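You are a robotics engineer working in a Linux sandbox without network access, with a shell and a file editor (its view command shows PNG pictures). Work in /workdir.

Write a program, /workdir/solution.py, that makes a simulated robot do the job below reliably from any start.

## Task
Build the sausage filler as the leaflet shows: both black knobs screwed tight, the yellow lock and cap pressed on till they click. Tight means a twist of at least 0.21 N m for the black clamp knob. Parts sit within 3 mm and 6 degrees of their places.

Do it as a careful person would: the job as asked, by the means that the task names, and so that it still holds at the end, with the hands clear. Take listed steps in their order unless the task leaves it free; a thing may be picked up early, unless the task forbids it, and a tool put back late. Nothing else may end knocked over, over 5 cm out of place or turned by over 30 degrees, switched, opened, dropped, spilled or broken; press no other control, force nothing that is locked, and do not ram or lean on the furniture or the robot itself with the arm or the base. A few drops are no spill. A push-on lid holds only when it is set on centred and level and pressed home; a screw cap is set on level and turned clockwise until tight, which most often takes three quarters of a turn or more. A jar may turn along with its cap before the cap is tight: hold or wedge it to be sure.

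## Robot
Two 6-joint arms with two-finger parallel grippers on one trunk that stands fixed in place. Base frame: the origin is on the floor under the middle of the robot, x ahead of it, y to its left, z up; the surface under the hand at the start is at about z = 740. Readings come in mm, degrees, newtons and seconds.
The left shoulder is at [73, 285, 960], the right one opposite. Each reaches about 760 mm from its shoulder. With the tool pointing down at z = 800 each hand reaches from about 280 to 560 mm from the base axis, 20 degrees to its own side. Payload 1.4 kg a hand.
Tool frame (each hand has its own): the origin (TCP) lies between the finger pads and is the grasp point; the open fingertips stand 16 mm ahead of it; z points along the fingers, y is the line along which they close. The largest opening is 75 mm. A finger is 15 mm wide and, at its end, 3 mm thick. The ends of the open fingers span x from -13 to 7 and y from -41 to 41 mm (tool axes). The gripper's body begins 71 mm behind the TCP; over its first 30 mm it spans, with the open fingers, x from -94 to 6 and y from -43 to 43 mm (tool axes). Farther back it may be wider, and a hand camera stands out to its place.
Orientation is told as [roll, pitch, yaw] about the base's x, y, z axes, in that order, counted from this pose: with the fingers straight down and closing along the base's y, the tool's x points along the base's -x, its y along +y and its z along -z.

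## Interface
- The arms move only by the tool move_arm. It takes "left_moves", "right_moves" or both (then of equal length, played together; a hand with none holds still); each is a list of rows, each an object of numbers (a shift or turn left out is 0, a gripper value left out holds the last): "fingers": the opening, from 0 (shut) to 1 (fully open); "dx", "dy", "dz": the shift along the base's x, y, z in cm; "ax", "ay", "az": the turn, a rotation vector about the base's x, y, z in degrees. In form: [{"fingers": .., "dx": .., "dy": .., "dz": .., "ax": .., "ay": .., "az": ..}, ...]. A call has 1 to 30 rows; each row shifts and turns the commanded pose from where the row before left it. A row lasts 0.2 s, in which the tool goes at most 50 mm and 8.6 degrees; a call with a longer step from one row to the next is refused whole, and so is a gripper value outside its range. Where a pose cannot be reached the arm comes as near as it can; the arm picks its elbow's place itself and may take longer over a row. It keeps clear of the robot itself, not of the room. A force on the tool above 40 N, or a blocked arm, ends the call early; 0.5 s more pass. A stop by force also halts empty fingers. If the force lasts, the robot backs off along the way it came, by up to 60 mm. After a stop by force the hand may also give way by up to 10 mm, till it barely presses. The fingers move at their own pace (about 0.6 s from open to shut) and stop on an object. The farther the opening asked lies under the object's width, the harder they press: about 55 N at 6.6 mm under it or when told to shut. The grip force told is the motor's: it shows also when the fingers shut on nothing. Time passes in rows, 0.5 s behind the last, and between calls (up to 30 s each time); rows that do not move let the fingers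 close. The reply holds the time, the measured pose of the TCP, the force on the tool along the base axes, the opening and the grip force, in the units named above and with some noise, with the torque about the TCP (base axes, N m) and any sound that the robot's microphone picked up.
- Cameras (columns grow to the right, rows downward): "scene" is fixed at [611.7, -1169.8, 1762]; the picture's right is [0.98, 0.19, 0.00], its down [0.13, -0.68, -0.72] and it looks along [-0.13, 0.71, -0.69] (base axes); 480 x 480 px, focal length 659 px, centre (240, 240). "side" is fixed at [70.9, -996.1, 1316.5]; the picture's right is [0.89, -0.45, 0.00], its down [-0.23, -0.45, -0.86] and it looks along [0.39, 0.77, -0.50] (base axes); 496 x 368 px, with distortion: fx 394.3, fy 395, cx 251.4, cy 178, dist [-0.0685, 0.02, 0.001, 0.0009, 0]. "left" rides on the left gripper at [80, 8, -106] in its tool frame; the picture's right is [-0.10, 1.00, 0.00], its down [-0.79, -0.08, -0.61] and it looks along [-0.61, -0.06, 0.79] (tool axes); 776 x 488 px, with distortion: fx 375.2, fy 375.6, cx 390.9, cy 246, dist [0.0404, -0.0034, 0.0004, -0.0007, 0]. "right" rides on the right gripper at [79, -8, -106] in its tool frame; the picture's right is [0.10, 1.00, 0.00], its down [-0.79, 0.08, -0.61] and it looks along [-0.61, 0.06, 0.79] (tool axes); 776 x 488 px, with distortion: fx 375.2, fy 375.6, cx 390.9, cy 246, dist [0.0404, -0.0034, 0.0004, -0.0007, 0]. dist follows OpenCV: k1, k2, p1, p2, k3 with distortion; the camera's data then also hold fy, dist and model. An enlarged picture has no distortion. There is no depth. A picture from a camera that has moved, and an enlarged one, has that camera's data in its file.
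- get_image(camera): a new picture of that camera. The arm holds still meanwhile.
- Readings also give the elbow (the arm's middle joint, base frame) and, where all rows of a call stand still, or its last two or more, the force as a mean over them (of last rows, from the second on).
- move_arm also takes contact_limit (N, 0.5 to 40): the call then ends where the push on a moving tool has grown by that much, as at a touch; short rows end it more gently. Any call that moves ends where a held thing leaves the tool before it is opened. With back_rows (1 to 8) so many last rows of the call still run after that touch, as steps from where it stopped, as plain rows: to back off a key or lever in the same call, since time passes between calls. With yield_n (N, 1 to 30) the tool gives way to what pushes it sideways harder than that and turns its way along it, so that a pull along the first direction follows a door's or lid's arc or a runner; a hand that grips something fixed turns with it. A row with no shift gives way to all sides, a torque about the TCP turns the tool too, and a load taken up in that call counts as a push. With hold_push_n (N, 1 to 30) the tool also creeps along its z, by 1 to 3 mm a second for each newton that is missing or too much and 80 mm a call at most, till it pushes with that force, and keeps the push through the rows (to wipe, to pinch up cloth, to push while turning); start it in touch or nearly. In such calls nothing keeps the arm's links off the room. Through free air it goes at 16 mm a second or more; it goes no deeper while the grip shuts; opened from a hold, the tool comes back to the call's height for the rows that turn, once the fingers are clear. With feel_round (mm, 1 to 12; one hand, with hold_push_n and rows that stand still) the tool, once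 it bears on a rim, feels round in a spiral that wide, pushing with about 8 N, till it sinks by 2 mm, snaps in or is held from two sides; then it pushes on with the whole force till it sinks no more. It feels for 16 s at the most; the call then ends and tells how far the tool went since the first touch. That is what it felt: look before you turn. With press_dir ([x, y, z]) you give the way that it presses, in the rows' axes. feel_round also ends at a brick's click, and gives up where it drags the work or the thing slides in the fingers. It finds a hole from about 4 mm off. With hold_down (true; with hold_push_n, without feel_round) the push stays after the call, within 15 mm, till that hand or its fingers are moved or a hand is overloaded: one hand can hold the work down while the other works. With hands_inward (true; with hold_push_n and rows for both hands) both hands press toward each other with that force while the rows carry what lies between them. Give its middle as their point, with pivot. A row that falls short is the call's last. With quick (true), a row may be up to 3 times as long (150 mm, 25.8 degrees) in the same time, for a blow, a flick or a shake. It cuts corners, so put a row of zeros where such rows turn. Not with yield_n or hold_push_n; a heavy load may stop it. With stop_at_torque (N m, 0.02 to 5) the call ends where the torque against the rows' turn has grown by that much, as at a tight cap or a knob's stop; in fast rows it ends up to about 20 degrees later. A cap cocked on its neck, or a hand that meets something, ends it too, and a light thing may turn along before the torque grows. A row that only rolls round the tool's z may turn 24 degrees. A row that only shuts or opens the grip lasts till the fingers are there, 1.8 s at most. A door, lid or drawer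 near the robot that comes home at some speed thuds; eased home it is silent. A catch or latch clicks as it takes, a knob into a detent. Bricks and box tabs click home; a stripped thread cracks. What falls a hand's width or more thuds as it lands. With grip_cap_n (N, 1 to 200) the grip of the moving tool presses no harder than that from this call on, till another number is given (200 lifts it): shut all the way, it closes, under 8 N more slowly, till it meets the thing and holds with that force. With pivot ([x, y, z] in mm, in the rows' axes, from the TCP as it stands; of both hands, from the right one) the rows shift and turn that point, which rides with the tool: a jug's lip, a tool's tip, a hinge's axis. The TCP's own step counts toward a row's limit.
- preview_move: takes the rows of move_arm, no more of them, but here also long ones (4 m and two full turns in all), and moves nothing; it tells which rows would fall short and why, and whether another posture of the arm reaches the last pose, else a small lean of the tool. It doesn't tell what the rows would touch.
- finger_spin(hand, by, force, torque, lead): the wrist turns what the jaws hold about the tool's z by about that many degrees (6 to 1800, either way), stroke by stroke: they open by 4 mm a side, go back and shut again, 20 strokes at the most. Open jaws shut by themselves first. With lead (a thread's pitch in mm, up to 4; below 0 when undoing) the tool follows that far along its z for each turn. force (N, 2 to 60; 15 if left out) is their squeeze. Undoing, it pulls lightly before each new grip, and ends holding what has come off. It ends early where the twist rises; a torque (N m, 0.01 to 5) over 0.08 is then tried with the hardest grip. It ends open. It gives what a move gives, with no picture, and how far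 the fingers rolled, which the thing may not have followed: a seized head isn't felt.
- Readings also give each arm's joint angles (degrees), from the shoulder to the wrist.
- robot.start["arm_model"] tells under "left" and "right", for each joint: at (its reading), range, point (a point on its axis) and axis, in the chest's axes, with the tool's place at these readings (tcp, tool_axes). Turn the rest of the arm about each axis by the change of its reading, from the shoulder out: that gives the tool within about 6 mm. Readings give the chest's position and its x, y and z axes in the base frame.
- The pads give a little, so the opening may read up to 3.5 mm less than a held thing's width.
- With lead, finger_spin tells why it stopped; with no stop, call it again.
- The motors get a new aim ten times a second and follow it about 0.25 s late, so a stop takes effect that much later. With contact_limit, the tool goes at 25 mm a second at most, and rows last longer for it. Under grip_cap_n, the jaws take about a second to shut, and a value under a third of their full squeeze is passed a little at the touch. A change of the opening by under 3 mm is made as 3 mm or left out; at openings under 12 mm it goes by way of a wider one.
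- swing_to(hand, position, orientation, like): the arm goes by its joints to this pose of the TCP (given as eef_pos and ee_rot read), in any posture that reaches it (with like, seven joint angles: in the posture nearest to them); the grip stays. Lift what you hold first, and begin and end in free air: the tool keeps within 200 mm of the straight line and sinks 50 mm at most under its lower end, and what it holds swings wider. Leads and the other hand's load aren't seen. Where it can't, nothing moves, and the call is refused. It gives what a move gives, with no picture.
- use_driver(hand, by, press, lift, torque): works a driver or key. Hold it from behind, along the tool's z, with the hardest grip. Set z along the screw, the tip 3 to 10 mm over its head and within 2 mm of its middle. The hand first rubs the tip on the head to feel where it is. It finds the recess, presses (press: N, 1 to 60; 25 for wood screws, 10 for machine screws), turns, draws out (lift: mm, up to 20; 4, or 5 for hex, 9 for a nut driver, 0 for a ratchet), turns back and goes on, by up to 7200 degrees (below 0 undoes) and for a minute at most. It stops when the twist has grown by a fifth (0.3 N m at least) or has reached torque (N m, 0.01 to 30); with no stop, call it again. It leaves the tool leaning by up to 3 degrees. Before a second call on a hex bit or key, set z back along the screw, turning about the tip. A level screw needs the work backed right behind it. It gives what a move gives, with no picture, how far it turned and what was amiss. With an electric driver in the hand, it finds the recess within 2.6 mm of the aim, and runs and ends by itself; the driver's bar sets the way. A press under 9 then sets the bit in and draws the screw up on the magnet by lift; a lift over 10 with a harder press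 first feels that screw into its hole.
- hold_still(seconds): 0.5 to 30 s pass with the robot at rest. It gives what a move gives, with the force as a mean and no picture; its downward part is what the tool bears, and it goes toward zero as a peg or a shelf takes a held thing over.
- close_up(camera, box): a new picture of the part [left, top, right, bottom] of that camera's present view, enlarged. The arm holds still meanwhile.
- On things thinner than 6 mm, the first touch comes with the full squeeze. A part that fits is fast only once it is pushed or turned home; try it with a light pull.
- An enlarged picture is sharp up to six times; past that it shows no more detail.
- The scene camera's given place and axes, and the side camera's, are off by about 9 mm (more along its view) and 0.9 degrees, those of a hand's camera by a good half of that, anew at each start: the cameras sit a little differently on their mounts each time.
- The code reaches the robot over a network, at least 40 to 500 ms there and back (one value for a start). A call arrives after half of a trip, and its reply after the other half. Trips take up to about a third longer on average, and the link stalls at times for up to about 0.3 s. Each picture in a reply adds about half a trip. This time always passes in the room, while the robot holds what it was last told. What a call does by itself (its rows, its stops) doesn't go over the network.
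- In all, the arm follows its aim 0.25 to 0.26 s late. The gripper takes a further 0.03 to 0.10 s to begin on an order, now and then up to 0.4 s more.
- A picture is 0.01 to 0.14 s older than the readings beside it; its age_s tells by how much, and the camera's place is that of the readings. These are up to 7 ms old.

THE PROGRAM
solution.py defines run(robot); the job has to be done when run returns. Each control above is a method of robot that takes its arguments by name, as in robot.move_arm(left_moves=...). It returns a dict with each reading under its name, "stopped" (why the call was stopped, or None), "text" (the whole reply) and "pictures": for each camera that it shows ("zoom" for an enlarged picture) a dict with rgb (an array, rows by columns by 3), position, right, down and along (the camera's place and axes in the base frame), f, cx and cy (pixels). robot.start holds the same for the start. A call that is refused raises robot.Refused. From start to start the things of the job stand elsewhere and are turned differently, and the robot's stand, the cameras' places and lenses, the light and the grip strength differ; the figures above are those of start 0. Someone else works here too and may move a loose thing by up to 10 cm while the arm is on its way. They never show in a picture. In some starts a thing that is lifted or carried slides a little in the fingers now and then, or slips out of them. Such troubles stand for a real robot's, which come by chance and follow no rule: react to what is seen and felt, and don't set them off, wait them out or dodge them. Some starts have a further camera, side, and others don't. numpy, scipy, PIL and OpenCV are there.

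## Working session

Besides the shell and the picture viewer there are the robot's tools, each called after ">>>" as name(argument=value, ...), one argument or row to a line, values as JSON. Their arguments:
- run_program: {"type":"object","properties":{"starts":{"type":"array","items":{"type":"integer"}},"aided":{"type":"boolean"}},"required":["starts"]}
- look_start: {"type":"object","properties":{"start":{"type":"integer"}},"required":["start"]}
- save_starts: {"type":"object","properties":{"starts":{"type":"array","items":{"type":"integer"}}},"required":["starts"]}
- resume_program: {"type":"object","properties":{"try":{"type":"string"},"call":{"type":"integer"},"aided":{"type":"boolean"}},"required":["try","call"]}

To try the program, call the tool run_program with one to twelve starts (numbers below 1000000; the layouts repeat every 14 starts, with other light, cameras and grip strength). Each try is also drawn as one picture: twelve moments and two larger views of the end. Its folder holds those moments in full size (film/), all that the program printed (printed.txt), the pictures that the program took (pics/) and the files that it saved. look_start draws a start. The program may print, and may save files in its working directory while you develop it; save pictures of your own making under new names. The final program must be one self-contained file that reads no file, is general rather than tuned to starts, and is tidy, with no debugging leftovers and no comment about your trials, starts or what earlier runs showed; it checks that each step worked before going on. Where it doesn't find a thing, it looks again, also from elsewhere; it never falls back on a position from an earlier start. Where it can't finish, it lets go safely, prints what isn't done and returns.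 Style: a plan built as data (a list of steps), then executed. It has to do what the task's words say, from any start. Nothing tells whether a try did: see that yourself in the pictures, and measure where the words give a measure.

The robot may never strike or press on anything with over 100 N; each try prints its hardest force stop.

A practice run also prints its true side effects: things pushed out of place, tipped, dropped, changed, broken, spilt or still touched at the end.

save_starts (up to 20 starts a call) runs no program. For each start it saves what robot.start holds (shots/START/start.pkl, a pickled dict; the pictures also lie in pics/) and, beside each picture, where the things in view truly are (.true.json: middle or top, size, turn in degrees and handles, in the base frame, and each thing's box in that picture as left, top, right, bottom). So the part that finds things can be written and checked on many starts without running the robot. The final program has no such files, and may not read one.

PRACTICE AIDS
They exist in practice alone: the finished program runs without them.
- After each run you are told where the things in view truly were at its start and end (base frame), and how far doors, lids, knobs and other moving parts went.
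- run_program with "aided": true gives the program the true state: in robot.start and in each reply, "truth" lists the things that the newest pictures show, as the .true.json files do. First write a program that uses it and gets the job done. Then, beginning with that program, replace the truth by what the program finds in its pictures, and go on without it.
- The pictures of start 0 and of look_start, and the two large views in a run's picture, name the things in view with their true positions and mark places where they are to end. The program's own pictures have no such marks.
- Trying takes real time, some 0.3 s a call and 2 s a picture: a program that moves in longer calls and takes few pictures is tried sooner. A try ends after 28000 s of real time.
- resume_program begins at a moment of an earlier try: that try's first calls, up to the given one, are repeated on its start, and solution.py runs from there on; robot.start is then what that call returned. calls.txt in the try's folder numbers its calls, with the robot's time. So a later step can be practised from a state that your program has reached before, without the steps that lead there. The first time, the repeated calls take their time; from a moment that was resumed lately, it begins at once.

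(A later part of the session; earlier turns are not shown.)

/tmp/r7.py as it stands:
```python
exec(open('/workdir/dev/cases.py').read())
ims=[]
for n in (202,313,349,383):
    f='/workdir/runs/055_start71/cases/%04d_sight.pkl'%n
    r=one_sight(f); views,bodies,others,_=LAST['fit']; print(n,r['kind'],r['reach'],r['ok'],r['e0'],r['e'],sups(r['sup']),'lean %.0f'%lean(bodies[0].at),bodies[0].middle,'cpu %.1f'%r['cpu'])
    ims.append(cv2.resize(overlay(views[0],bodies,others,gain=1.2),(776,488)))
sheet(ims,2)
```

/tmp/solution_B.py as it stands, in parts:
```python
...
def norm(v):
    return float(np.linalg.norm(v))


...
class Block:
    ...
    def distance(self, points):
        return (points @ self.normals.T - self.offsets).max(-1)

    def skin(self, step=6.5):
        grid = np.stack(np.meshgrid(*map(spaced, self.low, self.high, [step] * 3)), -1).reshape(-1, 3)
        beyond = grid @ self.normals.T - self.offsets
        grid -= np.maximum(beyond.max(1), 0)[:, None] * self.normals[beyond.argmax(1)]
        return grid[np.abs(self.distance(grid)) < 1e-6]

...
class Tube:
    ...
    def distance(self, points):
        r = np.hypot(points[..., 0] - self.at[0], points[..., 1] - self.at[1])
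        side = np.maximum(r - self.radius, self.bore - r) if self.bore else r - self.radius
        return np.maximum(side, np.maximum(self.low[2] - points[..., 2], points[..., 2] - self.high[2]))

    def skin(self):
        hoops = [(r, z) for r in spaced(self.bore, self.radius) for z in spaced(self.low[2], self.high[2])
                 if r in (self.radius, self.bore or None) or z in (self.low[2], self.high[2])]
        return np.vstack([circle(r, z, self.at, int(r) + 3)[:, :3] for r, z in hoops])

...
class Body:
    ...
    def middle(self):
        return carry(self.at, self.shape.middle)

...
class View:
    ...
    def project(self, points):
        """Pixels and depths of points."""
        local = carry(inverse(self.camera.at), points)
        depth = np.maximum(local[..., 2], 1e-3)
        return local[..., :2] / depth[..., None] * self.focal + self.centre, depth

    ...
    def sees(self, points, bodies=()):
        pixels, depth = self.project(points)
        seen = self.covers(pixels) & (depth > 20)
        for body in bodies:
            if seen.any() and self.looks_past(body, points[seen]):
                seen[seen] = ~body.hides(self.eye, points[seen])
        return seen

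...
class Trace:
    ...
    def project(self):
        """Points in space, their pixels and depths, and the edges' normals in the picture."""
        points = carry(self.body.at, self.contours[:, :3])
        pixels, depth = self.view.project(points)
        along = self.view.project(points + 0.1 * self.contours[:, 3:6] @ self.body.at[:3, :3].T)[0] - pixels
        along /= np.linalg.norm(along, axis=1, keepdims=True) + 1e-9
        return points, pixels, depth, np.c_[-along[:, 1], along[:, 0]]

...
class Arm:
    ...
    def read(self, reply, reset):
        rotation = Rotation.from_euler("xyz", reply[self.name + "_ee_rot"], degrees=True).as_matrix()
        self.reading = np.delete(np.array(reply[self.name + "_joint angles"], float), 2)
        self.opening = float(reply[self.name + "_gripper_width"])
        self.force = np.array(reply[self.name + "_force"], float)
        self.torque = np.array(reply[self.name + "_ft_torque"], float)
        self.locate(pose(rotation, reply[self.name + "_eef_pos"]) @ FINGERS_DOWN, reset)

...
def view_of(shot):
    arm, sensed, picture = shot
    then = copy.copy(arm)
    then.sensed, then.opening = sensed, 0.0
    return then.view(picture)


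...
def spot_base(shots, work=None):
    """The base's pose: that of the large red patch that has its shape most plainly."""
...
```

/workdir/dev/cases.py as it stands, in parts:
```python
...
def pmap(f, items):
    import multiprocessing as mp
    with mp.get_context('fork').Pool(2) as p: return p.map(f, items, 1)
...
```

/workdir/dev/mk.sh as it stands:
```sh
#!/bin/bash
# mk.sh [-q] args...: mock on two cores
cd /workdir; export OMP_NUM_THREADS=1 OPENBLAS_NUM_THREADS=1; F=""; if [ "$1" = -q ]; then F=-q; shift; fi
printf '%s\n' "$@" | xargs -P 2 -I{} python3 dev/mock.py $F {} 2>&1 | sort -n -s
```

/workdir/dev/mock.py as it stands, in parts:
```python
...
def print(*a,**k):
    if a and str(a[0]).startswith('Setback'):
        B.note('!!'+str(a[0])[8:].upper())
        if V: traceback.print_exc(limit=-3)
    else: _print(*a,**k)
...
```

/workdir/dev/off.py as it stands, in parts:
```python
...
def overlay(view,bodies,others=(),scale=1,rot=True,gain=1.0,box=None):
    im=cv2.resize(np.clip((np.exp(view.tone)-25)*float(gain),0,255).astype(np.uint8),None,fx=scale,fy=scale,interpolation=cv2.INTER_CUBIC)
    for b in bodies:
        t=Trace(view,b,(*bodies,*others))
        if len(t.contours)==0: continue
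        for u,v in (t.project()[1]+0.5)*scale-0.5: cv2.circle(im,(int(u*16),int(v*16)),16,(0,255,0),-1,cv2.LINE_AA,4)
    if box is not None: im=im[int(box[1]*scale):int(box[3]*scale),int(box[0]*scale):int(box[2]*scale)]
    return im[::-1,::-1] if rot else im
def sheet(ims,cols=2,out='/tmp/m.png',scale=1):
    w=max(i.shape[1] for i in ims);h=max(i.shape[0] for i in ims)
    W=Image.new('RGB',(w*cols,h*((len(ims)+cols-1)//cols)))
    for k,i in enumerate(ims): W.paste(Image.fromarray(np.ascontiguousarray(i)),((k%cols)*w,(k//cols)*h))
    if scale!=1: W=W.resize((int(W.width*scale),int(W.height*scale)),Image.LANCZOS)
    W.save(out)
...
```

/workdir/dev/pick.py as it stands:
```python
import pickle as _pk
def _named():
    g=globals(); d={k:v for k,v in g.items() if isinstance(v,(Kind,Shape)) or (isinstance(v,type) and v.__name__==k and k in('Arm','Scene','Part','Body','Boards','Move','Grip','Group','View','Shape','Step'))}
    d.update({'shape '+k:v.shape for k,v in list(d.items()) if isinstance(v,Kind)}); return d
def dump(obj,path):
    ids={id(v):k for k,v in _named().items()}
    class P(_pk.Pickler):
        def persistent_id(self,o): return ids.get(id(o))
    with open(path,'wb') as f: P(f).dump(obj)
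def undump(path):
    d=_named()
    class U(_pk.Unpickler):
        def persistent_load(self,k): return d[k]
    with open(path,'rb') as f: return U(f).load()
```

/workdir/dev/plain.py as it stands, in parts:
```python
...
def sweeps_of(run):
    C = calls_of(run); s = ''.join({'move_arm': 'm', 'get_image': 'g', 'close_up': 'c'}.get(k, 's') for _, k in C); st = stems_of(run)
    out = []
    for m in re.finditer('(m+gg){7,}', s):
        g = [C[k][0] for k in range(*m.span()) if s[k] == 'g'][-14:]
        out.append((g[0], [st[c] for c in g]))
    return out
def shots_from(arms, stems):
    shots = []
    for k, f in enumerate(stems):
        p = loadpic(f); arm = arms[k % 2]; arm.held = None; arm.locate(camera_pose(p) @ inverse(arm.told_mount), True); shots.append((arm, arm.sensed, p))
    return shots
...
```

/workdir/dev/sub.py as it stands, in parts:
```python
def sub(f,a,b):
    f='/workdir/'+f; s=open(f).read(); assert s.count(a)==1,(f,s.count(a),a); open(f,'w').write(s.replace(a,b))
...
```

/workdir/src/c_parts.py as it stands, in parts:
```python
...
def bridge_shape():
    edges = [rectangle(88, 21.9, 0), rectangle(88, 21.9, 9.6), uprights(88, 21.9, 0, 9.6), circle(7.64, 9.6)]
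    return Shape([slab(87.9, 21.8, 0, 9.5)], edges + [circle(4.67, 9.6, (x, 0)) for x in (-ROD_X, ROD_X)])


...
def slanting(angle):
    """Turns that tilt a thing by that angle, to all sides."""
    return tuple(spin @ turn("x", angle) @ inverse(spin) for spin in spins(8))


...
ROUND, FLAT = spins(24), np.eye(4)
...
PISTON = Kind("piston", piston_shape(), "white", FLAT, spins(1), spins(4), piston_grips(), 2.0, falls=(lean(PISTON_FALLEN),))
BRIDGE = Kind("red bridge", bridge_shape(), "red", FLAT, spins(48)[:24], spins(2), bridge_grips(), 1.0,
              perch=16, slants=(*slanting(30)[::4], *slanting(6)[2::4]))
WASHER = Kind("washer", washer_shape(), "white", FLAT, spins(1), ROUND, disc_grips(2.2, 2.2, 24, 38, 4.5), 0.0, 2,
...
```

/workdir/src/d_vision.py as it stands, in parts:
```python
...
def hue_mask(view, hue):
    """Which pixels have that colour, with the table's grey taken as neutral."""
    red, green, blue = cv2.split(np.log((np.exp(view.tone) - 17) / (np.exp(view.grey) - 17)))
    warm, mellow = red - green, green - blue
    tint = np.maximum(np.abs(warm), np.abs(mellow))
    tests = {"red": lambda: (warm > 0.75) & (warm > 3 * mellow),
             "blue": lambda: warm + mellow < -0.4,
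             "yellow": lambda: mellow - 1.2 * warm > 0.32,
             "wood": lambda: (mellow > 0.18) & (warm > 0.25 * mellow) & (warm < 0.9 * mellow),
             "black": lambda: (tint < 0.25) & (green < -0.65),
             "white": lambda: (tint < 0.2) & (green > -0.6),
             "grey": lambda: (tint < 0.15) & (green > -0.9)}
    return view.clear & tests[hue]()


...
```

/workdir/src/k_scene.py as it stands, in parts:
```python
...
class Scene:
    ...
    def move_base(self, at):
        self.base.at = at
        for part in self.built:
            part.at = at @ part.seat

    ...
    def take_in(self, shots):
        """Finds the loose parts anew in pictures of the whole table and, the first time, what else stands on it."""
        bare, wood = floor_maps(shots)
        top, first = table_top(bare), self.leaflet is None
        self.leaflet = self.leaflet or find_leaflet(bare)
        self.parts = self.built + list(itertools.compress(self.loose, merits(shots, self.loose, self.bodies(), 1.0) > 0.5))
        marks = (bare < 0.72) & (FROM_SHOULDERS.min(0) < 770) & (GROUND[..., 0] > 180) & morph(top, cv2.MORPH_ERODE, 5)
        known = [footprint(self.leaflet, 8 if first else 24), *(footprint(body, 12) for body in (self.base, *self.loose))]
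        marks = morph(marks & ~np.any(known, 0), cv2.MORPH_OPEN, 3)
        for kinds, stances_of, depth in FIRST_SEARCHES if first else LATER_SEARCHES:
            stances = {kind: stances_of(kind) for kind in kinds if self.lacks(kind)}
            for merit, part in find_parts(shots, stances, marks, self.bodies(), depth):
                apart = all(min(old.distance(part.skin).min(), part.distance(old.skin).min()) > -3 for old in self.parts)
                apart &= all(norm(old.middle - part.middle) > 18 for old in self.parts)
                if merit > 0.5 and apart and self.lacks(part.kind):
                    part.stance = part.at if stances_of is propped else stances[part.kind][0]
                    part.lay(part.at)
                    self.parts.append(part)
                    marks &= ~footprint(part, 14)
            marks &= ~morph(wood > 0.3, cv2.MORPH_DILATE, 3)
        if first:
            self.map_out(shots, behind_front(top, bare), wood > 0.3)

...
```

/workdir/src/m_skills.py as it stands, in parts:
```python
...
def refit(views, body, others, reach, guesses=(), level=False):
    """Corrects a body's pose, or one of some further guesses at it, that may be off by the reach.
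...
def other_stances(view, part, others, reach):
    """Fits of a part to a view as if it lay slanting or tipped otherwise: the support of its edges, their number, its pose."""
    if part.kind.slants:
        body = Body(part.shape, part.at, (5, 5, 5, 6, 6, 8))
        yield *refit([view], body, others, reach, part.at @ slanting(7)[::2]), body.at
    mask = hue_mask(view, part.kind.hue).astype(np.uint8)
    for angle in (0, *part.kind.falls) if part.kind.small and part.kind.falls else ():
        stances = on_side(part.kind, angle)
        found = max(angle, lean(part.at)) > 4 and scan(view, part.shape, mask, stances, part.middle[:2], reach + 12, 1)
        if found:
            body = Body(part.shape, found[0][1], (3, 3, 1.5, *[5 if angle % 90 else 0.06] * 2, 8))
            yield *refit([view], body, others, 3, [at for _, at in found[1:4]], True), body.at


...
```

View /tmp/m.png

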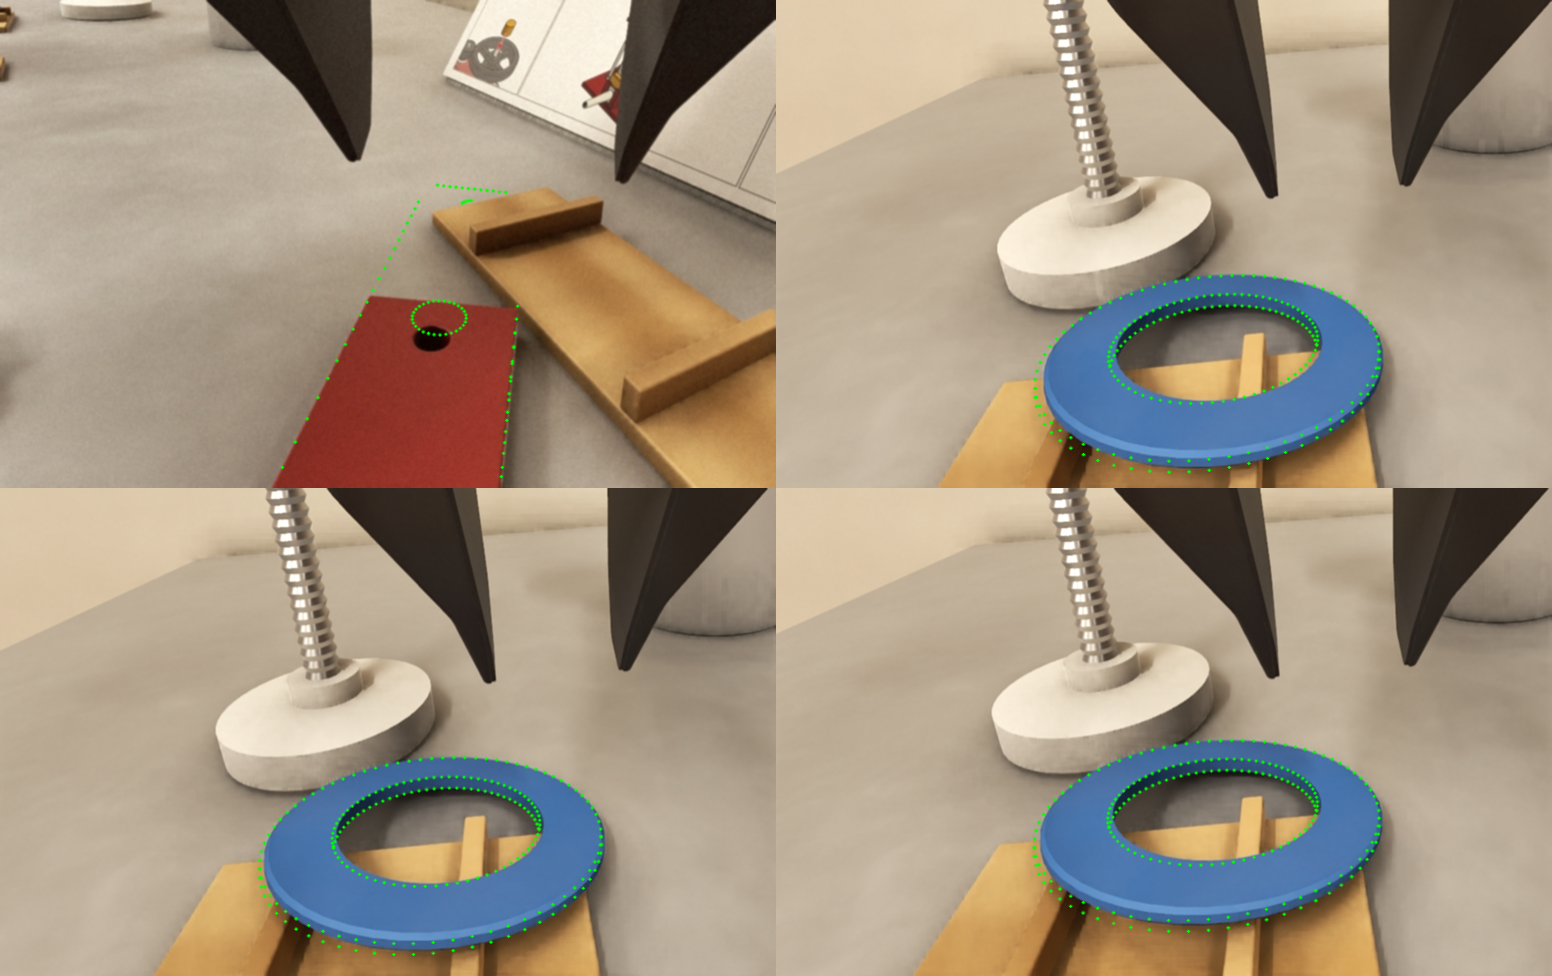

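```bash
cd /workdir && export OMP_NUM_THREADS=1 OPENBLAS_NUM_THREADS=1 && cat dev/sub.py && python3 - <<'EOF'
exec(open('/workdir/dev/sub.py').read())
sub('src/m_skills.py','''        yield *refit([view], body, others, reach, part.at @ slanting(7)[::2]), body.at
''','''        refit([view], body, others, reach, part.at @ slanting(10)[::2])
        yield *refit([view], body, others, 5, body.at @ slanting(4)[1::2]), body.at
''')
sub('src/d_vision.py','''             "blue": lambda''','''             "reddish": lambda: (warm > 0.3) & (warm > 3 * np.abs(mellow)),
             "blue": lambda''')
sub('src/c_parts.py','''bridge_shape(), "red", FLAT''','''bridge_shape(), "reddish", FLAT''')
sub('src/c_parts.py','''slanting(30)[::4]''','''slanting(26)[::4]''')
EOF
python3 /tmp/r7.py; python3 /tmp/r5.py -a
```

```text
def sub(f,a,b):
    f='/workdir/'+f; s=open(f).read(); assert s.count(a)==1,(f,s.count(a),a); open(f,'w').write(s.replace(a,b))
def swap(f,a,z,b):
    """replace from marker a up to (not including) marker z"""
    f='/workdir/'+f; s=open(f).read(); assert s.count(a)==1,(f,s.count(a),a); i=s.index(a); j=len(s) if z is None else s.index(z,i+1); open(f,'w').write(s[:i]+b+s[j:])
202 red bridge 16 False [68.3 57.4 15.8] [68.3 57.4 15.8] 0.23/124 0.51/81 0.50/79 lean 3 [ 639.6 -183.1  743.5] cpu 1.0
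313 blue ring 16 True [2.4 5.2 5.1] [ 1.8  4.  -0.4] 0.31/217 0.68/214 0.95/214 lean 12 [522.8 420.  752.6] cpu 1.1
349 blue ring 16 True [2.4 5.2 5.1] [ 1.6  4.5 -0.4] 0.33/217 0.67/214 0.95/214 lean 12 [522.6 420.5 752.6] cpu 1.2
383 blue ring 16 True [2.4 5.2 5.1] [ 1.4  4.7 -0.4] 0.32/216 0.44/212 0.94/214 lean 12 [522.4 420.7 752.6] cpu 1.2
055_start73 99 d8 12s idge@0(490,-408,745)0.38 idge@0(485,-425,745)0.17 | d3 18s idge@22(483,-401,754)0.86 idge@18(471,-60,754)0.18 idge@9(453,-56,754)0.16
   red bridge lean 22 at [ 482.5 -401.   753.9] low 0.4 takers 23 [('right', np.float64(4.2), True), ('right', np.float64(4.2), True), ('right', np.float64(4.4), True)]
055_start78 169 d2 5s idge@1(451,-325,761)0.45 idge@0(396,-143,761)0.33 idge@0(388,-145,761)0.28 idge@0(459,-317,761)0.24 idge@1(446,-316,761)0.24 | d8 8s idge@1(458,-324,745)0.47 idge@1(455,-331,745)0.38 idge@1(456,-307,745)0.32 | d3 12s idge@23(456,-323,754)0.86 idge@9(441,-328,754)0.25
   red bridge lean 23 at [ 455.9 -323.4  753.9] low 0.2 takers 25 [('right', np.float64(4.2), True), ('right', np.float64(4.2), True), ('right', np.float64(4.5), True)]
055_start71 286 
   blue ring lean 1 at [523.4 421.2 758.1] low 15.5 takers 20 [('left', np.float64(1.0), False), ('left', np.float64(1.0), False), ('left', np.float64(1.0), False)]
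055_start73 122 d8 11s idge@0(490,-408,745)0.38 idge@0(485,-425,745)0.17 | d3 18s idge@22(483,-401,754)0.86 idge@18(471,-60,754)0.18 idge@9(453,-56,754)0.16
   red bridge lean 22 at [ 482.5 -401.   753.9] low 0.4 takers 23 [('right', np.float64(4.2), True), ('right', np.float64(4.2), True), ('right', np.float64(4.4), True)]
055_start78 193 d2 4s idge@1(451,-325,761)0.45 idge@0(396,-143,761)0.33 idge@0(388,-145,761)0.28 idge@0(459,-317,761)0.24 idge@1(446,-316,761)0.24 | d8 7s idge@1(458,-324,745)0.47 idge@1(455,-331,745)0.38 idge@1(456,-307,745)0.32 | d3 13s idge@23(456,-323,754)0.86 idge@9(441,-328,754)0.25
   red bridge lean 23 at [ 455.9 -323.4  753.9] low 0.2 takers 25 [('right', np.float64(4.2), True), ('right', np.float64(4.2), True), ('right', np.float64(4.5), True)]
055_start71 175 d2 5s idge@4(651,-190,761)0.69 idge@0(655,-184,761)0.53
   red bridge lean 0 at [ 651.  -190.2  760.8] low 16.0 takers 30 [('right', np.float64(3.0), False), ('right', np.float64(3.1), False), ('right', np.float64(3.3), False)]
055_start73 530 d2 5s rrel@2(417,-360,795)0.52
   blue ring lean 1 at [378.9 252.5 759.6] low 17.2 takers 26 [('left', np.float64(0.4), False), ('left', np.float64(0.4), False), ('left', np.float64(0.5), False)]
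055_start78 625 d2 5s idge@1(451,-324,761)0.44 | d8 9s ring@0(391,360,742)0.47 idge@1(458,-324,745)0.46 | d3 17s idge@21(453,-320,754)0.83 ring@15(386,358,752)0.76 idge@5(394,-144,754)0.44
   blue ring lean 15 at [386.4 358.1 751.9] low -1.5 takers 19 [('left', np.float64(1.1), False), ('left', np.float64(0.6), False), ('left', np.float64(1.0), False)]
055_start71 418 d2 3s ring@1(523,420,756)0.45 heel@0(405,-159,747)0.42 | d8 5s ring@1(520,426,742)0.49 ring@1(527,424,742)0.48 heel@0(405,-159,747)0.42 heel@0(396,-171,747)0.38 ring@1(523,432,742)0.33 | d3 11s ring@12(522,421,752)0.77 heel@14(399,-161,757)0.71 heel@14(391,-160,757)0.37
055_start73 603 d2 8s heel@1(443,-8,747)0.60 rrel@2(423,-359,795)0.47 | d8 16s rrel@2(423,-359,795)0.47 rrel@0(389,-508,795)0.09 idge@0(494,-445,745)0.09 | d4 38s rrel@90(484,-434,785)0.27 rrel@90(719,-397,785)0.22 rrel@89(371,-352,786)0.19 rrel@90(406,252,785)0.18 rrel@90(239,472,785)0.18 | d3 22s idge@22(486,-406,754)0.52
   hand wheel lean 0 at [442.7  -7.9 747. ] low 0.0 takers 27 [('right', np.float64(1.2), False), ('right', np.float64(1.2), False), ('left', np.float64(1.4), False)]
055_start78 692 d2 6s heel@0(296,-258,747)0.45 | d8 12s idge@1(455,-326,745)0.48 heel@0(296,-258,747)0.45 idge@1(460,-323,745)0.38 heel@0(290,-269,747)0.32 idge@0(446,-323,745)0.28 | d3 26s idge@21(453,-320,754)0.81 heel@11(294,-261,757)0.74 idge@6(441,-324,754)0.22
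   hand wheel lean 11 at [ 294.4 -261.1  756.8] low 1.3 takers 20 [('right', np.float64(1.2), False), ('right', np.float64(1.5), False), ('right', np.float64(2.3), False)]
054_start70 1195 d2 5s idge@0(425,-40,761)0.39 idge@1(446,-154,761)0.30 | d8 10s idge@0(644,-398,745)0.35 idge@1(361,-18,745)0.35 | d3 17s idge@21(629,-401,754)0.76 ring@18(431,247,752)0.63 idge@4(425,-39,754)0.44 idge@22(615,-324,754)0.37 idge@4(449,-149,754)0.28
   red bridge lean 21 at [ 629.3 -400.7  754. ] low 1.7 takers 0 []
```

```bash
cd /workdir && export OMP_NUM_THREADS=1 OPENBLAS_NUM_THREADS=1 && python3 - <<'EOF'
exec(open('/workdir/dev/sub.py').read())
sub('src/m_skills.py','''reach, part.at @ slanting(10)[::2])''','''reach, part.at @ part.kind.slants)''')
EOF
python3 /tmp/r7.py; cat > /tmp/r8.py <<'EOF'
exec(open('/workdir/dev/plain.py').read())
_fp=find_parts; C=[]
def fp(shots,stances,marks,others,depth):
    r=_fp(shots,stances,marks,others,depth); C.extend(r); return r
find_parts=fp
def one(job):
    name,n,xy=job; run='/workdir/runs/'+name; sw=dict(sweeps_of(run)); ims=[]
    arms,S,w,a=undump(run+'/cases/%04d_look_round.pkl'%n); c=min(c for c in sw if c>n); C.clear()
    shots=shots_from(arms,sw[c]); S.move_base(spot_base(shots)); S.take_in(shots)
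    m,p=max(((m,p) for m,p in C if p.kind is BRIDGE and norm(p.middle[:2]-xy)<30),key=lambda t:t[0]); views=[view_of(s) for s in shots]
    V=sorted((v for v in views if v.sees(p.skin[:150],[S.base]).mean()>.4),key=lambda v:norm(v.eye-p.middle))[:4]
    for v in V:
        px=v.project(p.middle)[0].astype(int); im=np.pad(overlay(v,[p],[S.base],1,False),((130,130),(130,130),(0,0)))[px[1]+10:px[1]+250,px[0]+10:px[0]+250]; ims.append(cv2.resize(im,(360,360),interpolation=cv2.INTER_CUBIC)[::-1,::-1])
    return '%s %.2f %s gap %.1f'%(name,m,p.middle,S.base.distance(p.skin).min()),ims
ims=[]
for r,i in pmap(one,[('055_start78',625,(394,-144)),('054_start70',1195,(425,-39))]): print(r); ims+=i
sheet(ims,4)
EOF
python3 /tmp/r8.py
```

```text
202 red bridge 16 False [68.3 57.4 15.8] [68.3 57.4 15.8] 0.23/124 0.52/76 0.55/76 lean 10 [ 640.8 -182.6  742.9] cpu 1.1
313 blue ring 16 True [2.4 5.2 5.1] [ 1.7  4.  -0.4] 0.31/217 0.94/215 0.94/215 lean 12 [522.7 420.  752.6] cpu 1.6
349 blue ring 16 True [2.4 5.2 5.1] [ 1.5  4.5 -0.3] 0.33/217 0.94/215 0.94/215 lean 12 [522.5 420.5 752.7] cpu 1.7
383 blue ring 16 True [2.4 5.2 5.1] [ 1.4  4.7 -0.4] 0.32/216 0.94/215 0.94/215 lean 12 [522.4 420.7 752.6] cpu 1.6
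055_start78 0.47 [ 394.5 -144.   753.9] gap -4.1
054_start70 0.44 [424.9 -39.4 753.9] gap -8.9
```

View /tmp/m.png

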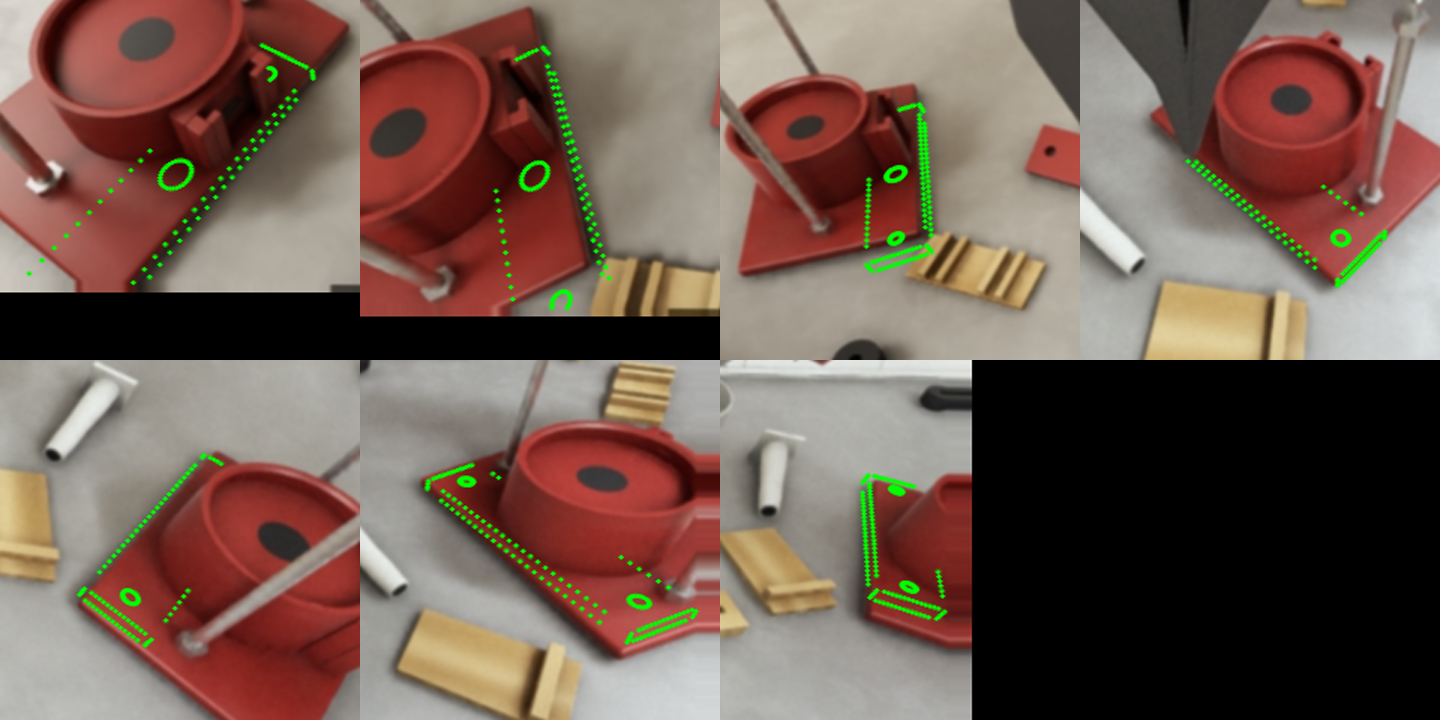

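```bash
cd /workdir && export OMP_NUM_THREADS=1 OPENBLAS_NUM_THREADS=1 && grep -n "def distance" -A8 src/b_shapes.py | tail -30; grep -n "def gaps" -A6 src/b_shapes.py; python3 - <<'EOF'
exec(open('/workdir/dev/sub.py').read())
sub('src/k_scene.py','''                if merit > 0.5 and apart''','''                apart &= part.kind is not BRIDGE or self.base.distance(part.middle[None])[0] > 10
                if merit > 0.5 and apart''')
EOF
sed -n '/^ 4[5-9][0-9] /p' runs/055_start73/log.txt | cut -c1-230 | grep -v "! swing_to" | tail -45
```

```text
--
44:    def distance(self, points):
45-        r = np.hypot(points[..., 0] - self.at[0], points[..., 1] - self.at[1])
46-        side = np.maximum(r - self.radius, self.bore - r) if self.bore else r - self.radius
47-        return np.maximum(side, np.maximum(self.low[2] - points[..., 2], points[..., 2] - self.high[2]))
48-
49-    def skin(self):
50-        hoops = [(r, z) for r in spaced(self.bore, self.radius) for z in spaced(self.low[2], self.high[2])
51-                 if r in (self.radius, self.bore or None) or z in (self.low[2], self.high[2])]
52-        return np.vstack([circle(r, z, self.at, int(r) + 3)[:, :3] for r, z in hoops])
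--
112:    def distance(self, points):
113-        return np.min([s.distance(points) for s in self.solids], 0)
114-
115-    def hides(self, eye, points):
116-        return np.any([s.hides(eye, points) for s in self.solids], 0)
117-
118-    def contours(self, eye):
119-        """The sharp edges and the outlines of the round walls as seen from the eye."""
120-        found = [self.edges[((eye - self.edges[:, :3]) * self.edges[:, 6:]).sum(1) >= 0]]
--
138:    def distance(self, points):
139-        return self.shape.distance(carry(inverse(self.at), points))
140-
141-    def gaps(self, points, far=75.0):
142-        """The distances of points, as far as they are not plainly greater than that."""
143-        gaps = np.full(len(points), far + 15)
144-        corners = carry(self.at, list(itertools.product(*zip(self.shape.low, self.shape.high))))
145-        near = np.flatnonzero(np.abs(points[:, 0] - corners[:, 0].mean()) < np.ptp(corners[:, 0]) / 2 + far)
146-        near = near[((points[near] > corners.min(0) - far) & (points[near] < corners.max(0) + far)).all(1)]
141:    def gaps(self, points, far=75.0):
142-        """The distances of points, as far as they are not plainly greater than that."""
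143-        gaps = np.full(len(points), far + 15)
144-        corners = carry(self.at, list(itertools.product(*zip(self.shape.low, self.shape.high))))
145-        near = np.flatnonzero(np.abs(points[:, 0] - corners[:, 0].mean()) < np.ptp(corners[:, 0]) / 2 + far)
146-        near = near[((points[near] > corners.min(0) - far) & (points[near] < corners.max(0) + far)).all(1)]
147-        if len(near):
 450  976.8    drive right [-40.   -5.1  97.4  81.7  90.5 -25. ] -> True q [-40.  -5.  97.  82.  91. -25.] F [-1. -1. -4.]
 450  976.8    look_round
 473 1011.6    =look_round -> None base err [-0.1 -2.3  0.   0.   0.  -0.5] at [ 430.9 -147.5] yaw -92 lacks ['red bridge']
 473 1011.6    park barrel .
 473 1011.6     take barrel Move(right tilt 10->10 cost 1.2)
 476 1036.9      drive right [ 45.7  19.2 102.5  48.5  89.1  -2. ] -> True q [ 46.  19. 103.  49.  89.  -2.] F [-0. -2.  2.]
 477 1036.9      sight right barrel 16 -> True sup 0.88/158 err [ 1.2  0.8 -0.2] on base est [-122.  -173.1   54.8] true [-120.2 -173.3   55. ] tilt 0.0/0 yaw 47.9/-120.0
 478 1039.4      glide right [292.9 -50.2 863.6] -> True miss [-0.3 -1.1  0.1  0.  -0.2  0. ] F [ 1. -0.  3.]
 479 1039.4      sight right barrel 5 -> True sup 0.89/152 err [ 1.5  0.5 -0.2] on base est [-121.7 -172.8   54.8] true [-120.2 -173.3   55. ] tilt 0.1/0 yaw 46.8/-120.0
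 479 1039.4      grasp right barrel . 40.00
 480 1041.3       settle right [292.6 -51.1 863.6] [0. 0. 0.] 2.00 2 -> None miss [ 0.7  0.7  1.7  0.7 -0.2 -0.4] F [ 1. -1.  2.]
 481 1043.8       glide right [292.6 -51.1 847.6] 6 -> True miss [1.  1.8 3.6 0.3 0.  0.1] F [-0.  2.  3.]
 482 1045.4       settle right [292.6 -51.1 847.6] [0. 0. 0.] 2.20 3 -> None miss [-0.8 -0.   0.5 -0.3  0.5  0.1] F [ 2.  3. -1.]
 485 1049.1       sight_held right 6 -> True sup 0.86/128 open 3.8 err [0.4 0.3 0.6] tilt 1.1
 485 1049.1     =take -> True opening 3.8
 485 1049.1     lay_down Move(right tilt 10->10 cost 1.2) [ -3.8 -43.5 107.8]
 487 1059.5      drive right [-16.2  24.7  95.3  50.6  91.    5.8] -> True q [-16.  24.  96.  50.  91.   6.] F [-8.  3. -4.]
 489 1064.1       glide right [ 406.4 -404.1  858.5] free=False -> True miss [ 0.1 -0.6 -0.   0.1 -0.  -0. ] F [-3.  0.  5.]
 491 1067.6      let_go right . 40.00 -> None 
 492 1067.6      sight right barrel 16 -> False sup 0.34/151 err [  7.7 -10.5  -5. ] on base est [218.9   7.2  55. ] true [211.   -2.6  60. ] tilt 0.0/7 yaw -22.9/169.0
 492 1067.6  !!!! Setback: the barrel is not where it was. make_sure < lay_down < park < uncover < fetch < drop_part < do
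 492 1067.6 back_out
 499 1080.2  drive right [-40.   -5.1  97.4  81.7  90.5 -25. ] -> True q [-40.  -6.  98.  82.  91. -25.] F [ 2. -1.  0.]
 499 1080.2 #### checkpoint before step 3 cpu 255
 499 1080.2 do drop_part blue ring
 499 1080.2  fetch drop_part blue ring
 499 1080.2   uncover Kind(name='blue ring', shape=<<run_path>.Shape object at 0x7
 499 1080.2   take blue ring Move(left tilt 34->34 cost 3.7)
```

```bash
cd /workdir && cat dev/x7.py; sed -n 150,400p dev/harness.py | grep -n "def steps\|def checkpoint\|def run" -A14 | head -70; (./dev/mk.sh -q 0 1 2 3 4 5 6 7 8 9 10 11 12 13 > /tmp/mk_new.txt 2>&1 &)
```

```text
ATTEMPTS = 3
def topple(b, part, angle):
    S = b.scene
    for _ in range(5):
        obst = S.obstacles()
        places = parking_places(S, part, S.bench(), part.kind.tipped(angle))
        move = next(filter(None, (plan_move(b.arms, part, laid.at, HOVER, obst, S.obstacles(part), True) for laid in easiest_places(b.arms, part, obst, places))), None)
        if move and b.take(part, move):
            b.lay_down(move, move.grip.tool); return
        if not move:
            if part.toppled: raise Setback('no toppling')
            b.park(part)
def tilts(): return [(t['name'][-6:], t.get('tilt'), t['centre']) for t in SPY[0].truth or [] if t['name'] in ('nylon washer', 'black clamp knob', 'yellow spindle cap')]
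def guarded(b, f, *a):
    try: f(*a); return True
    except b.troubles as e:
        print('Setback: %s' % e); b.back_out(); b.look_round()
def experiment(b, first):
    if first == 0: steps(b, 0, 1)
    S = b.scene
    if first <= 1:
        near = lambda kind: min((p for p in S.lying(kind) if not p.toppled), key=lambda p: min(norm(p.middle - a.shoulder) for a in b.arms))
        k = near(KNOB)
        if guarded(b, topple, b, k, 84): guarded(b, topple, b, k, 158)
        guarded(b, topple, b, near(CAP), 84)
        guarded(b, topple, b, near(WASHER), 90)
        guarded(b, topple, b, near(KNOB), 84)
        b.rest(); checkpoint(b, 2)
    S.parts = [p for p in S.parts if p.kind not in (KNOB, CAP, WASHER)]
    b.look_round()
    _print('found', [(p.kind.name[-4:], round(lean(p.at))) for p in S.parts if p.kind in (KNOB, CAP, WASHER)]); log('#### truth', tilts())
    for kind in (KNOB, CAP, WASHER):
        for i in range(kind.count):
            n = 0
            for _ in range(8):
                L = sorted((p for p in S.lying(kind) if not getattr(p, 'done', False)), key=lambda p: not p.toppled)
                if not L: break
                p = L[0]; n += 1
                if guarded(b, b.park, p) and not p.toppled: p.done = True; break
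            t = true_of(NAMES[kind.name], p.middle)
            _print(kind.name, 'parks', n, 'lean %.0f true %s' % (lean(p.at), t and t.get('tilt')))
    b.rest()
15:def checkpoint(b, k):
16-    dump(dict(arms=b.arms, rest={n: v for n, v in vars(b).items() if n not in ('rig', 'arms', 'views', 'troubles')}, k=k), 'state_%d.pkl' % SPY[0].n)
17-    log('#### checkpoint before step', k, 'cpu %.0f' % time.process_time())
18-
19-
20:def run(robot):
21-    first = 0
22-    spy = SPY[0] = Spy(robot, RESUME[1] if RESUME else 0)
23-    if RESUME:
24-        D = undump('/workdir/runs/%s/state_%d.pkl' % RESUME); b = Builder.__new__(Builder); b.rig = Rig.__new__(Rig)
25-        b.rig.robot, b.rig.clicked = spy, False; b.arms = b.rig.arms = D['arms']; b.watcher = None; b.troubles = Setback, robot.Refused, ValueError, cv2.error; vars(b).update(D['rest']); first = D['k']
26-        for a in b.arms:
27-            a.astray = getattr(a, 'astray', True)
28-            if not hasattr(a, 'lag'): a.lag, a.doubt = np.c_[PLAY, np.tile((0.055, -0.02, 0), (6, 1))], np.tile(np.diag([0.15, 0.025, 0.025, 0.15]) ** 2, (6, 1, 1))
29-    else:
30-        b = Builder(spy)
31-    try:
32-        experiment(b, first)
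33-    except Exception as e:
34-        log('CRASH', traceback.format_exc()[-900:]); print('CRASH', repr(e)[:200]); checkpoint(b, LAST.get('k', first))
--
38:def steps(b, first, last=99):
39-    for k in range(first, min(len(PLAN), last)):
40-        LAST['k'] = k
41-        if not b.do(PLAN[k]):
42-            log('#### FAILED', str(PLAN[k])); _print('FAILED', PLAN[k]); checkpoint(b, k); return False
43-        checkpoint(b, k + 1)
44-    return True
45-
46-
47-_print = print
48-
49-
50-def print(*a, **k):
51-    if a and str(a[0]).startswith('Setback'):
52-        tb = traceback.extract_tb(sys.exc_info()[2]); log('!!!!', a[0], ' < '.join(f.name for f in tb[::-1] if f.name != 'g'))
```

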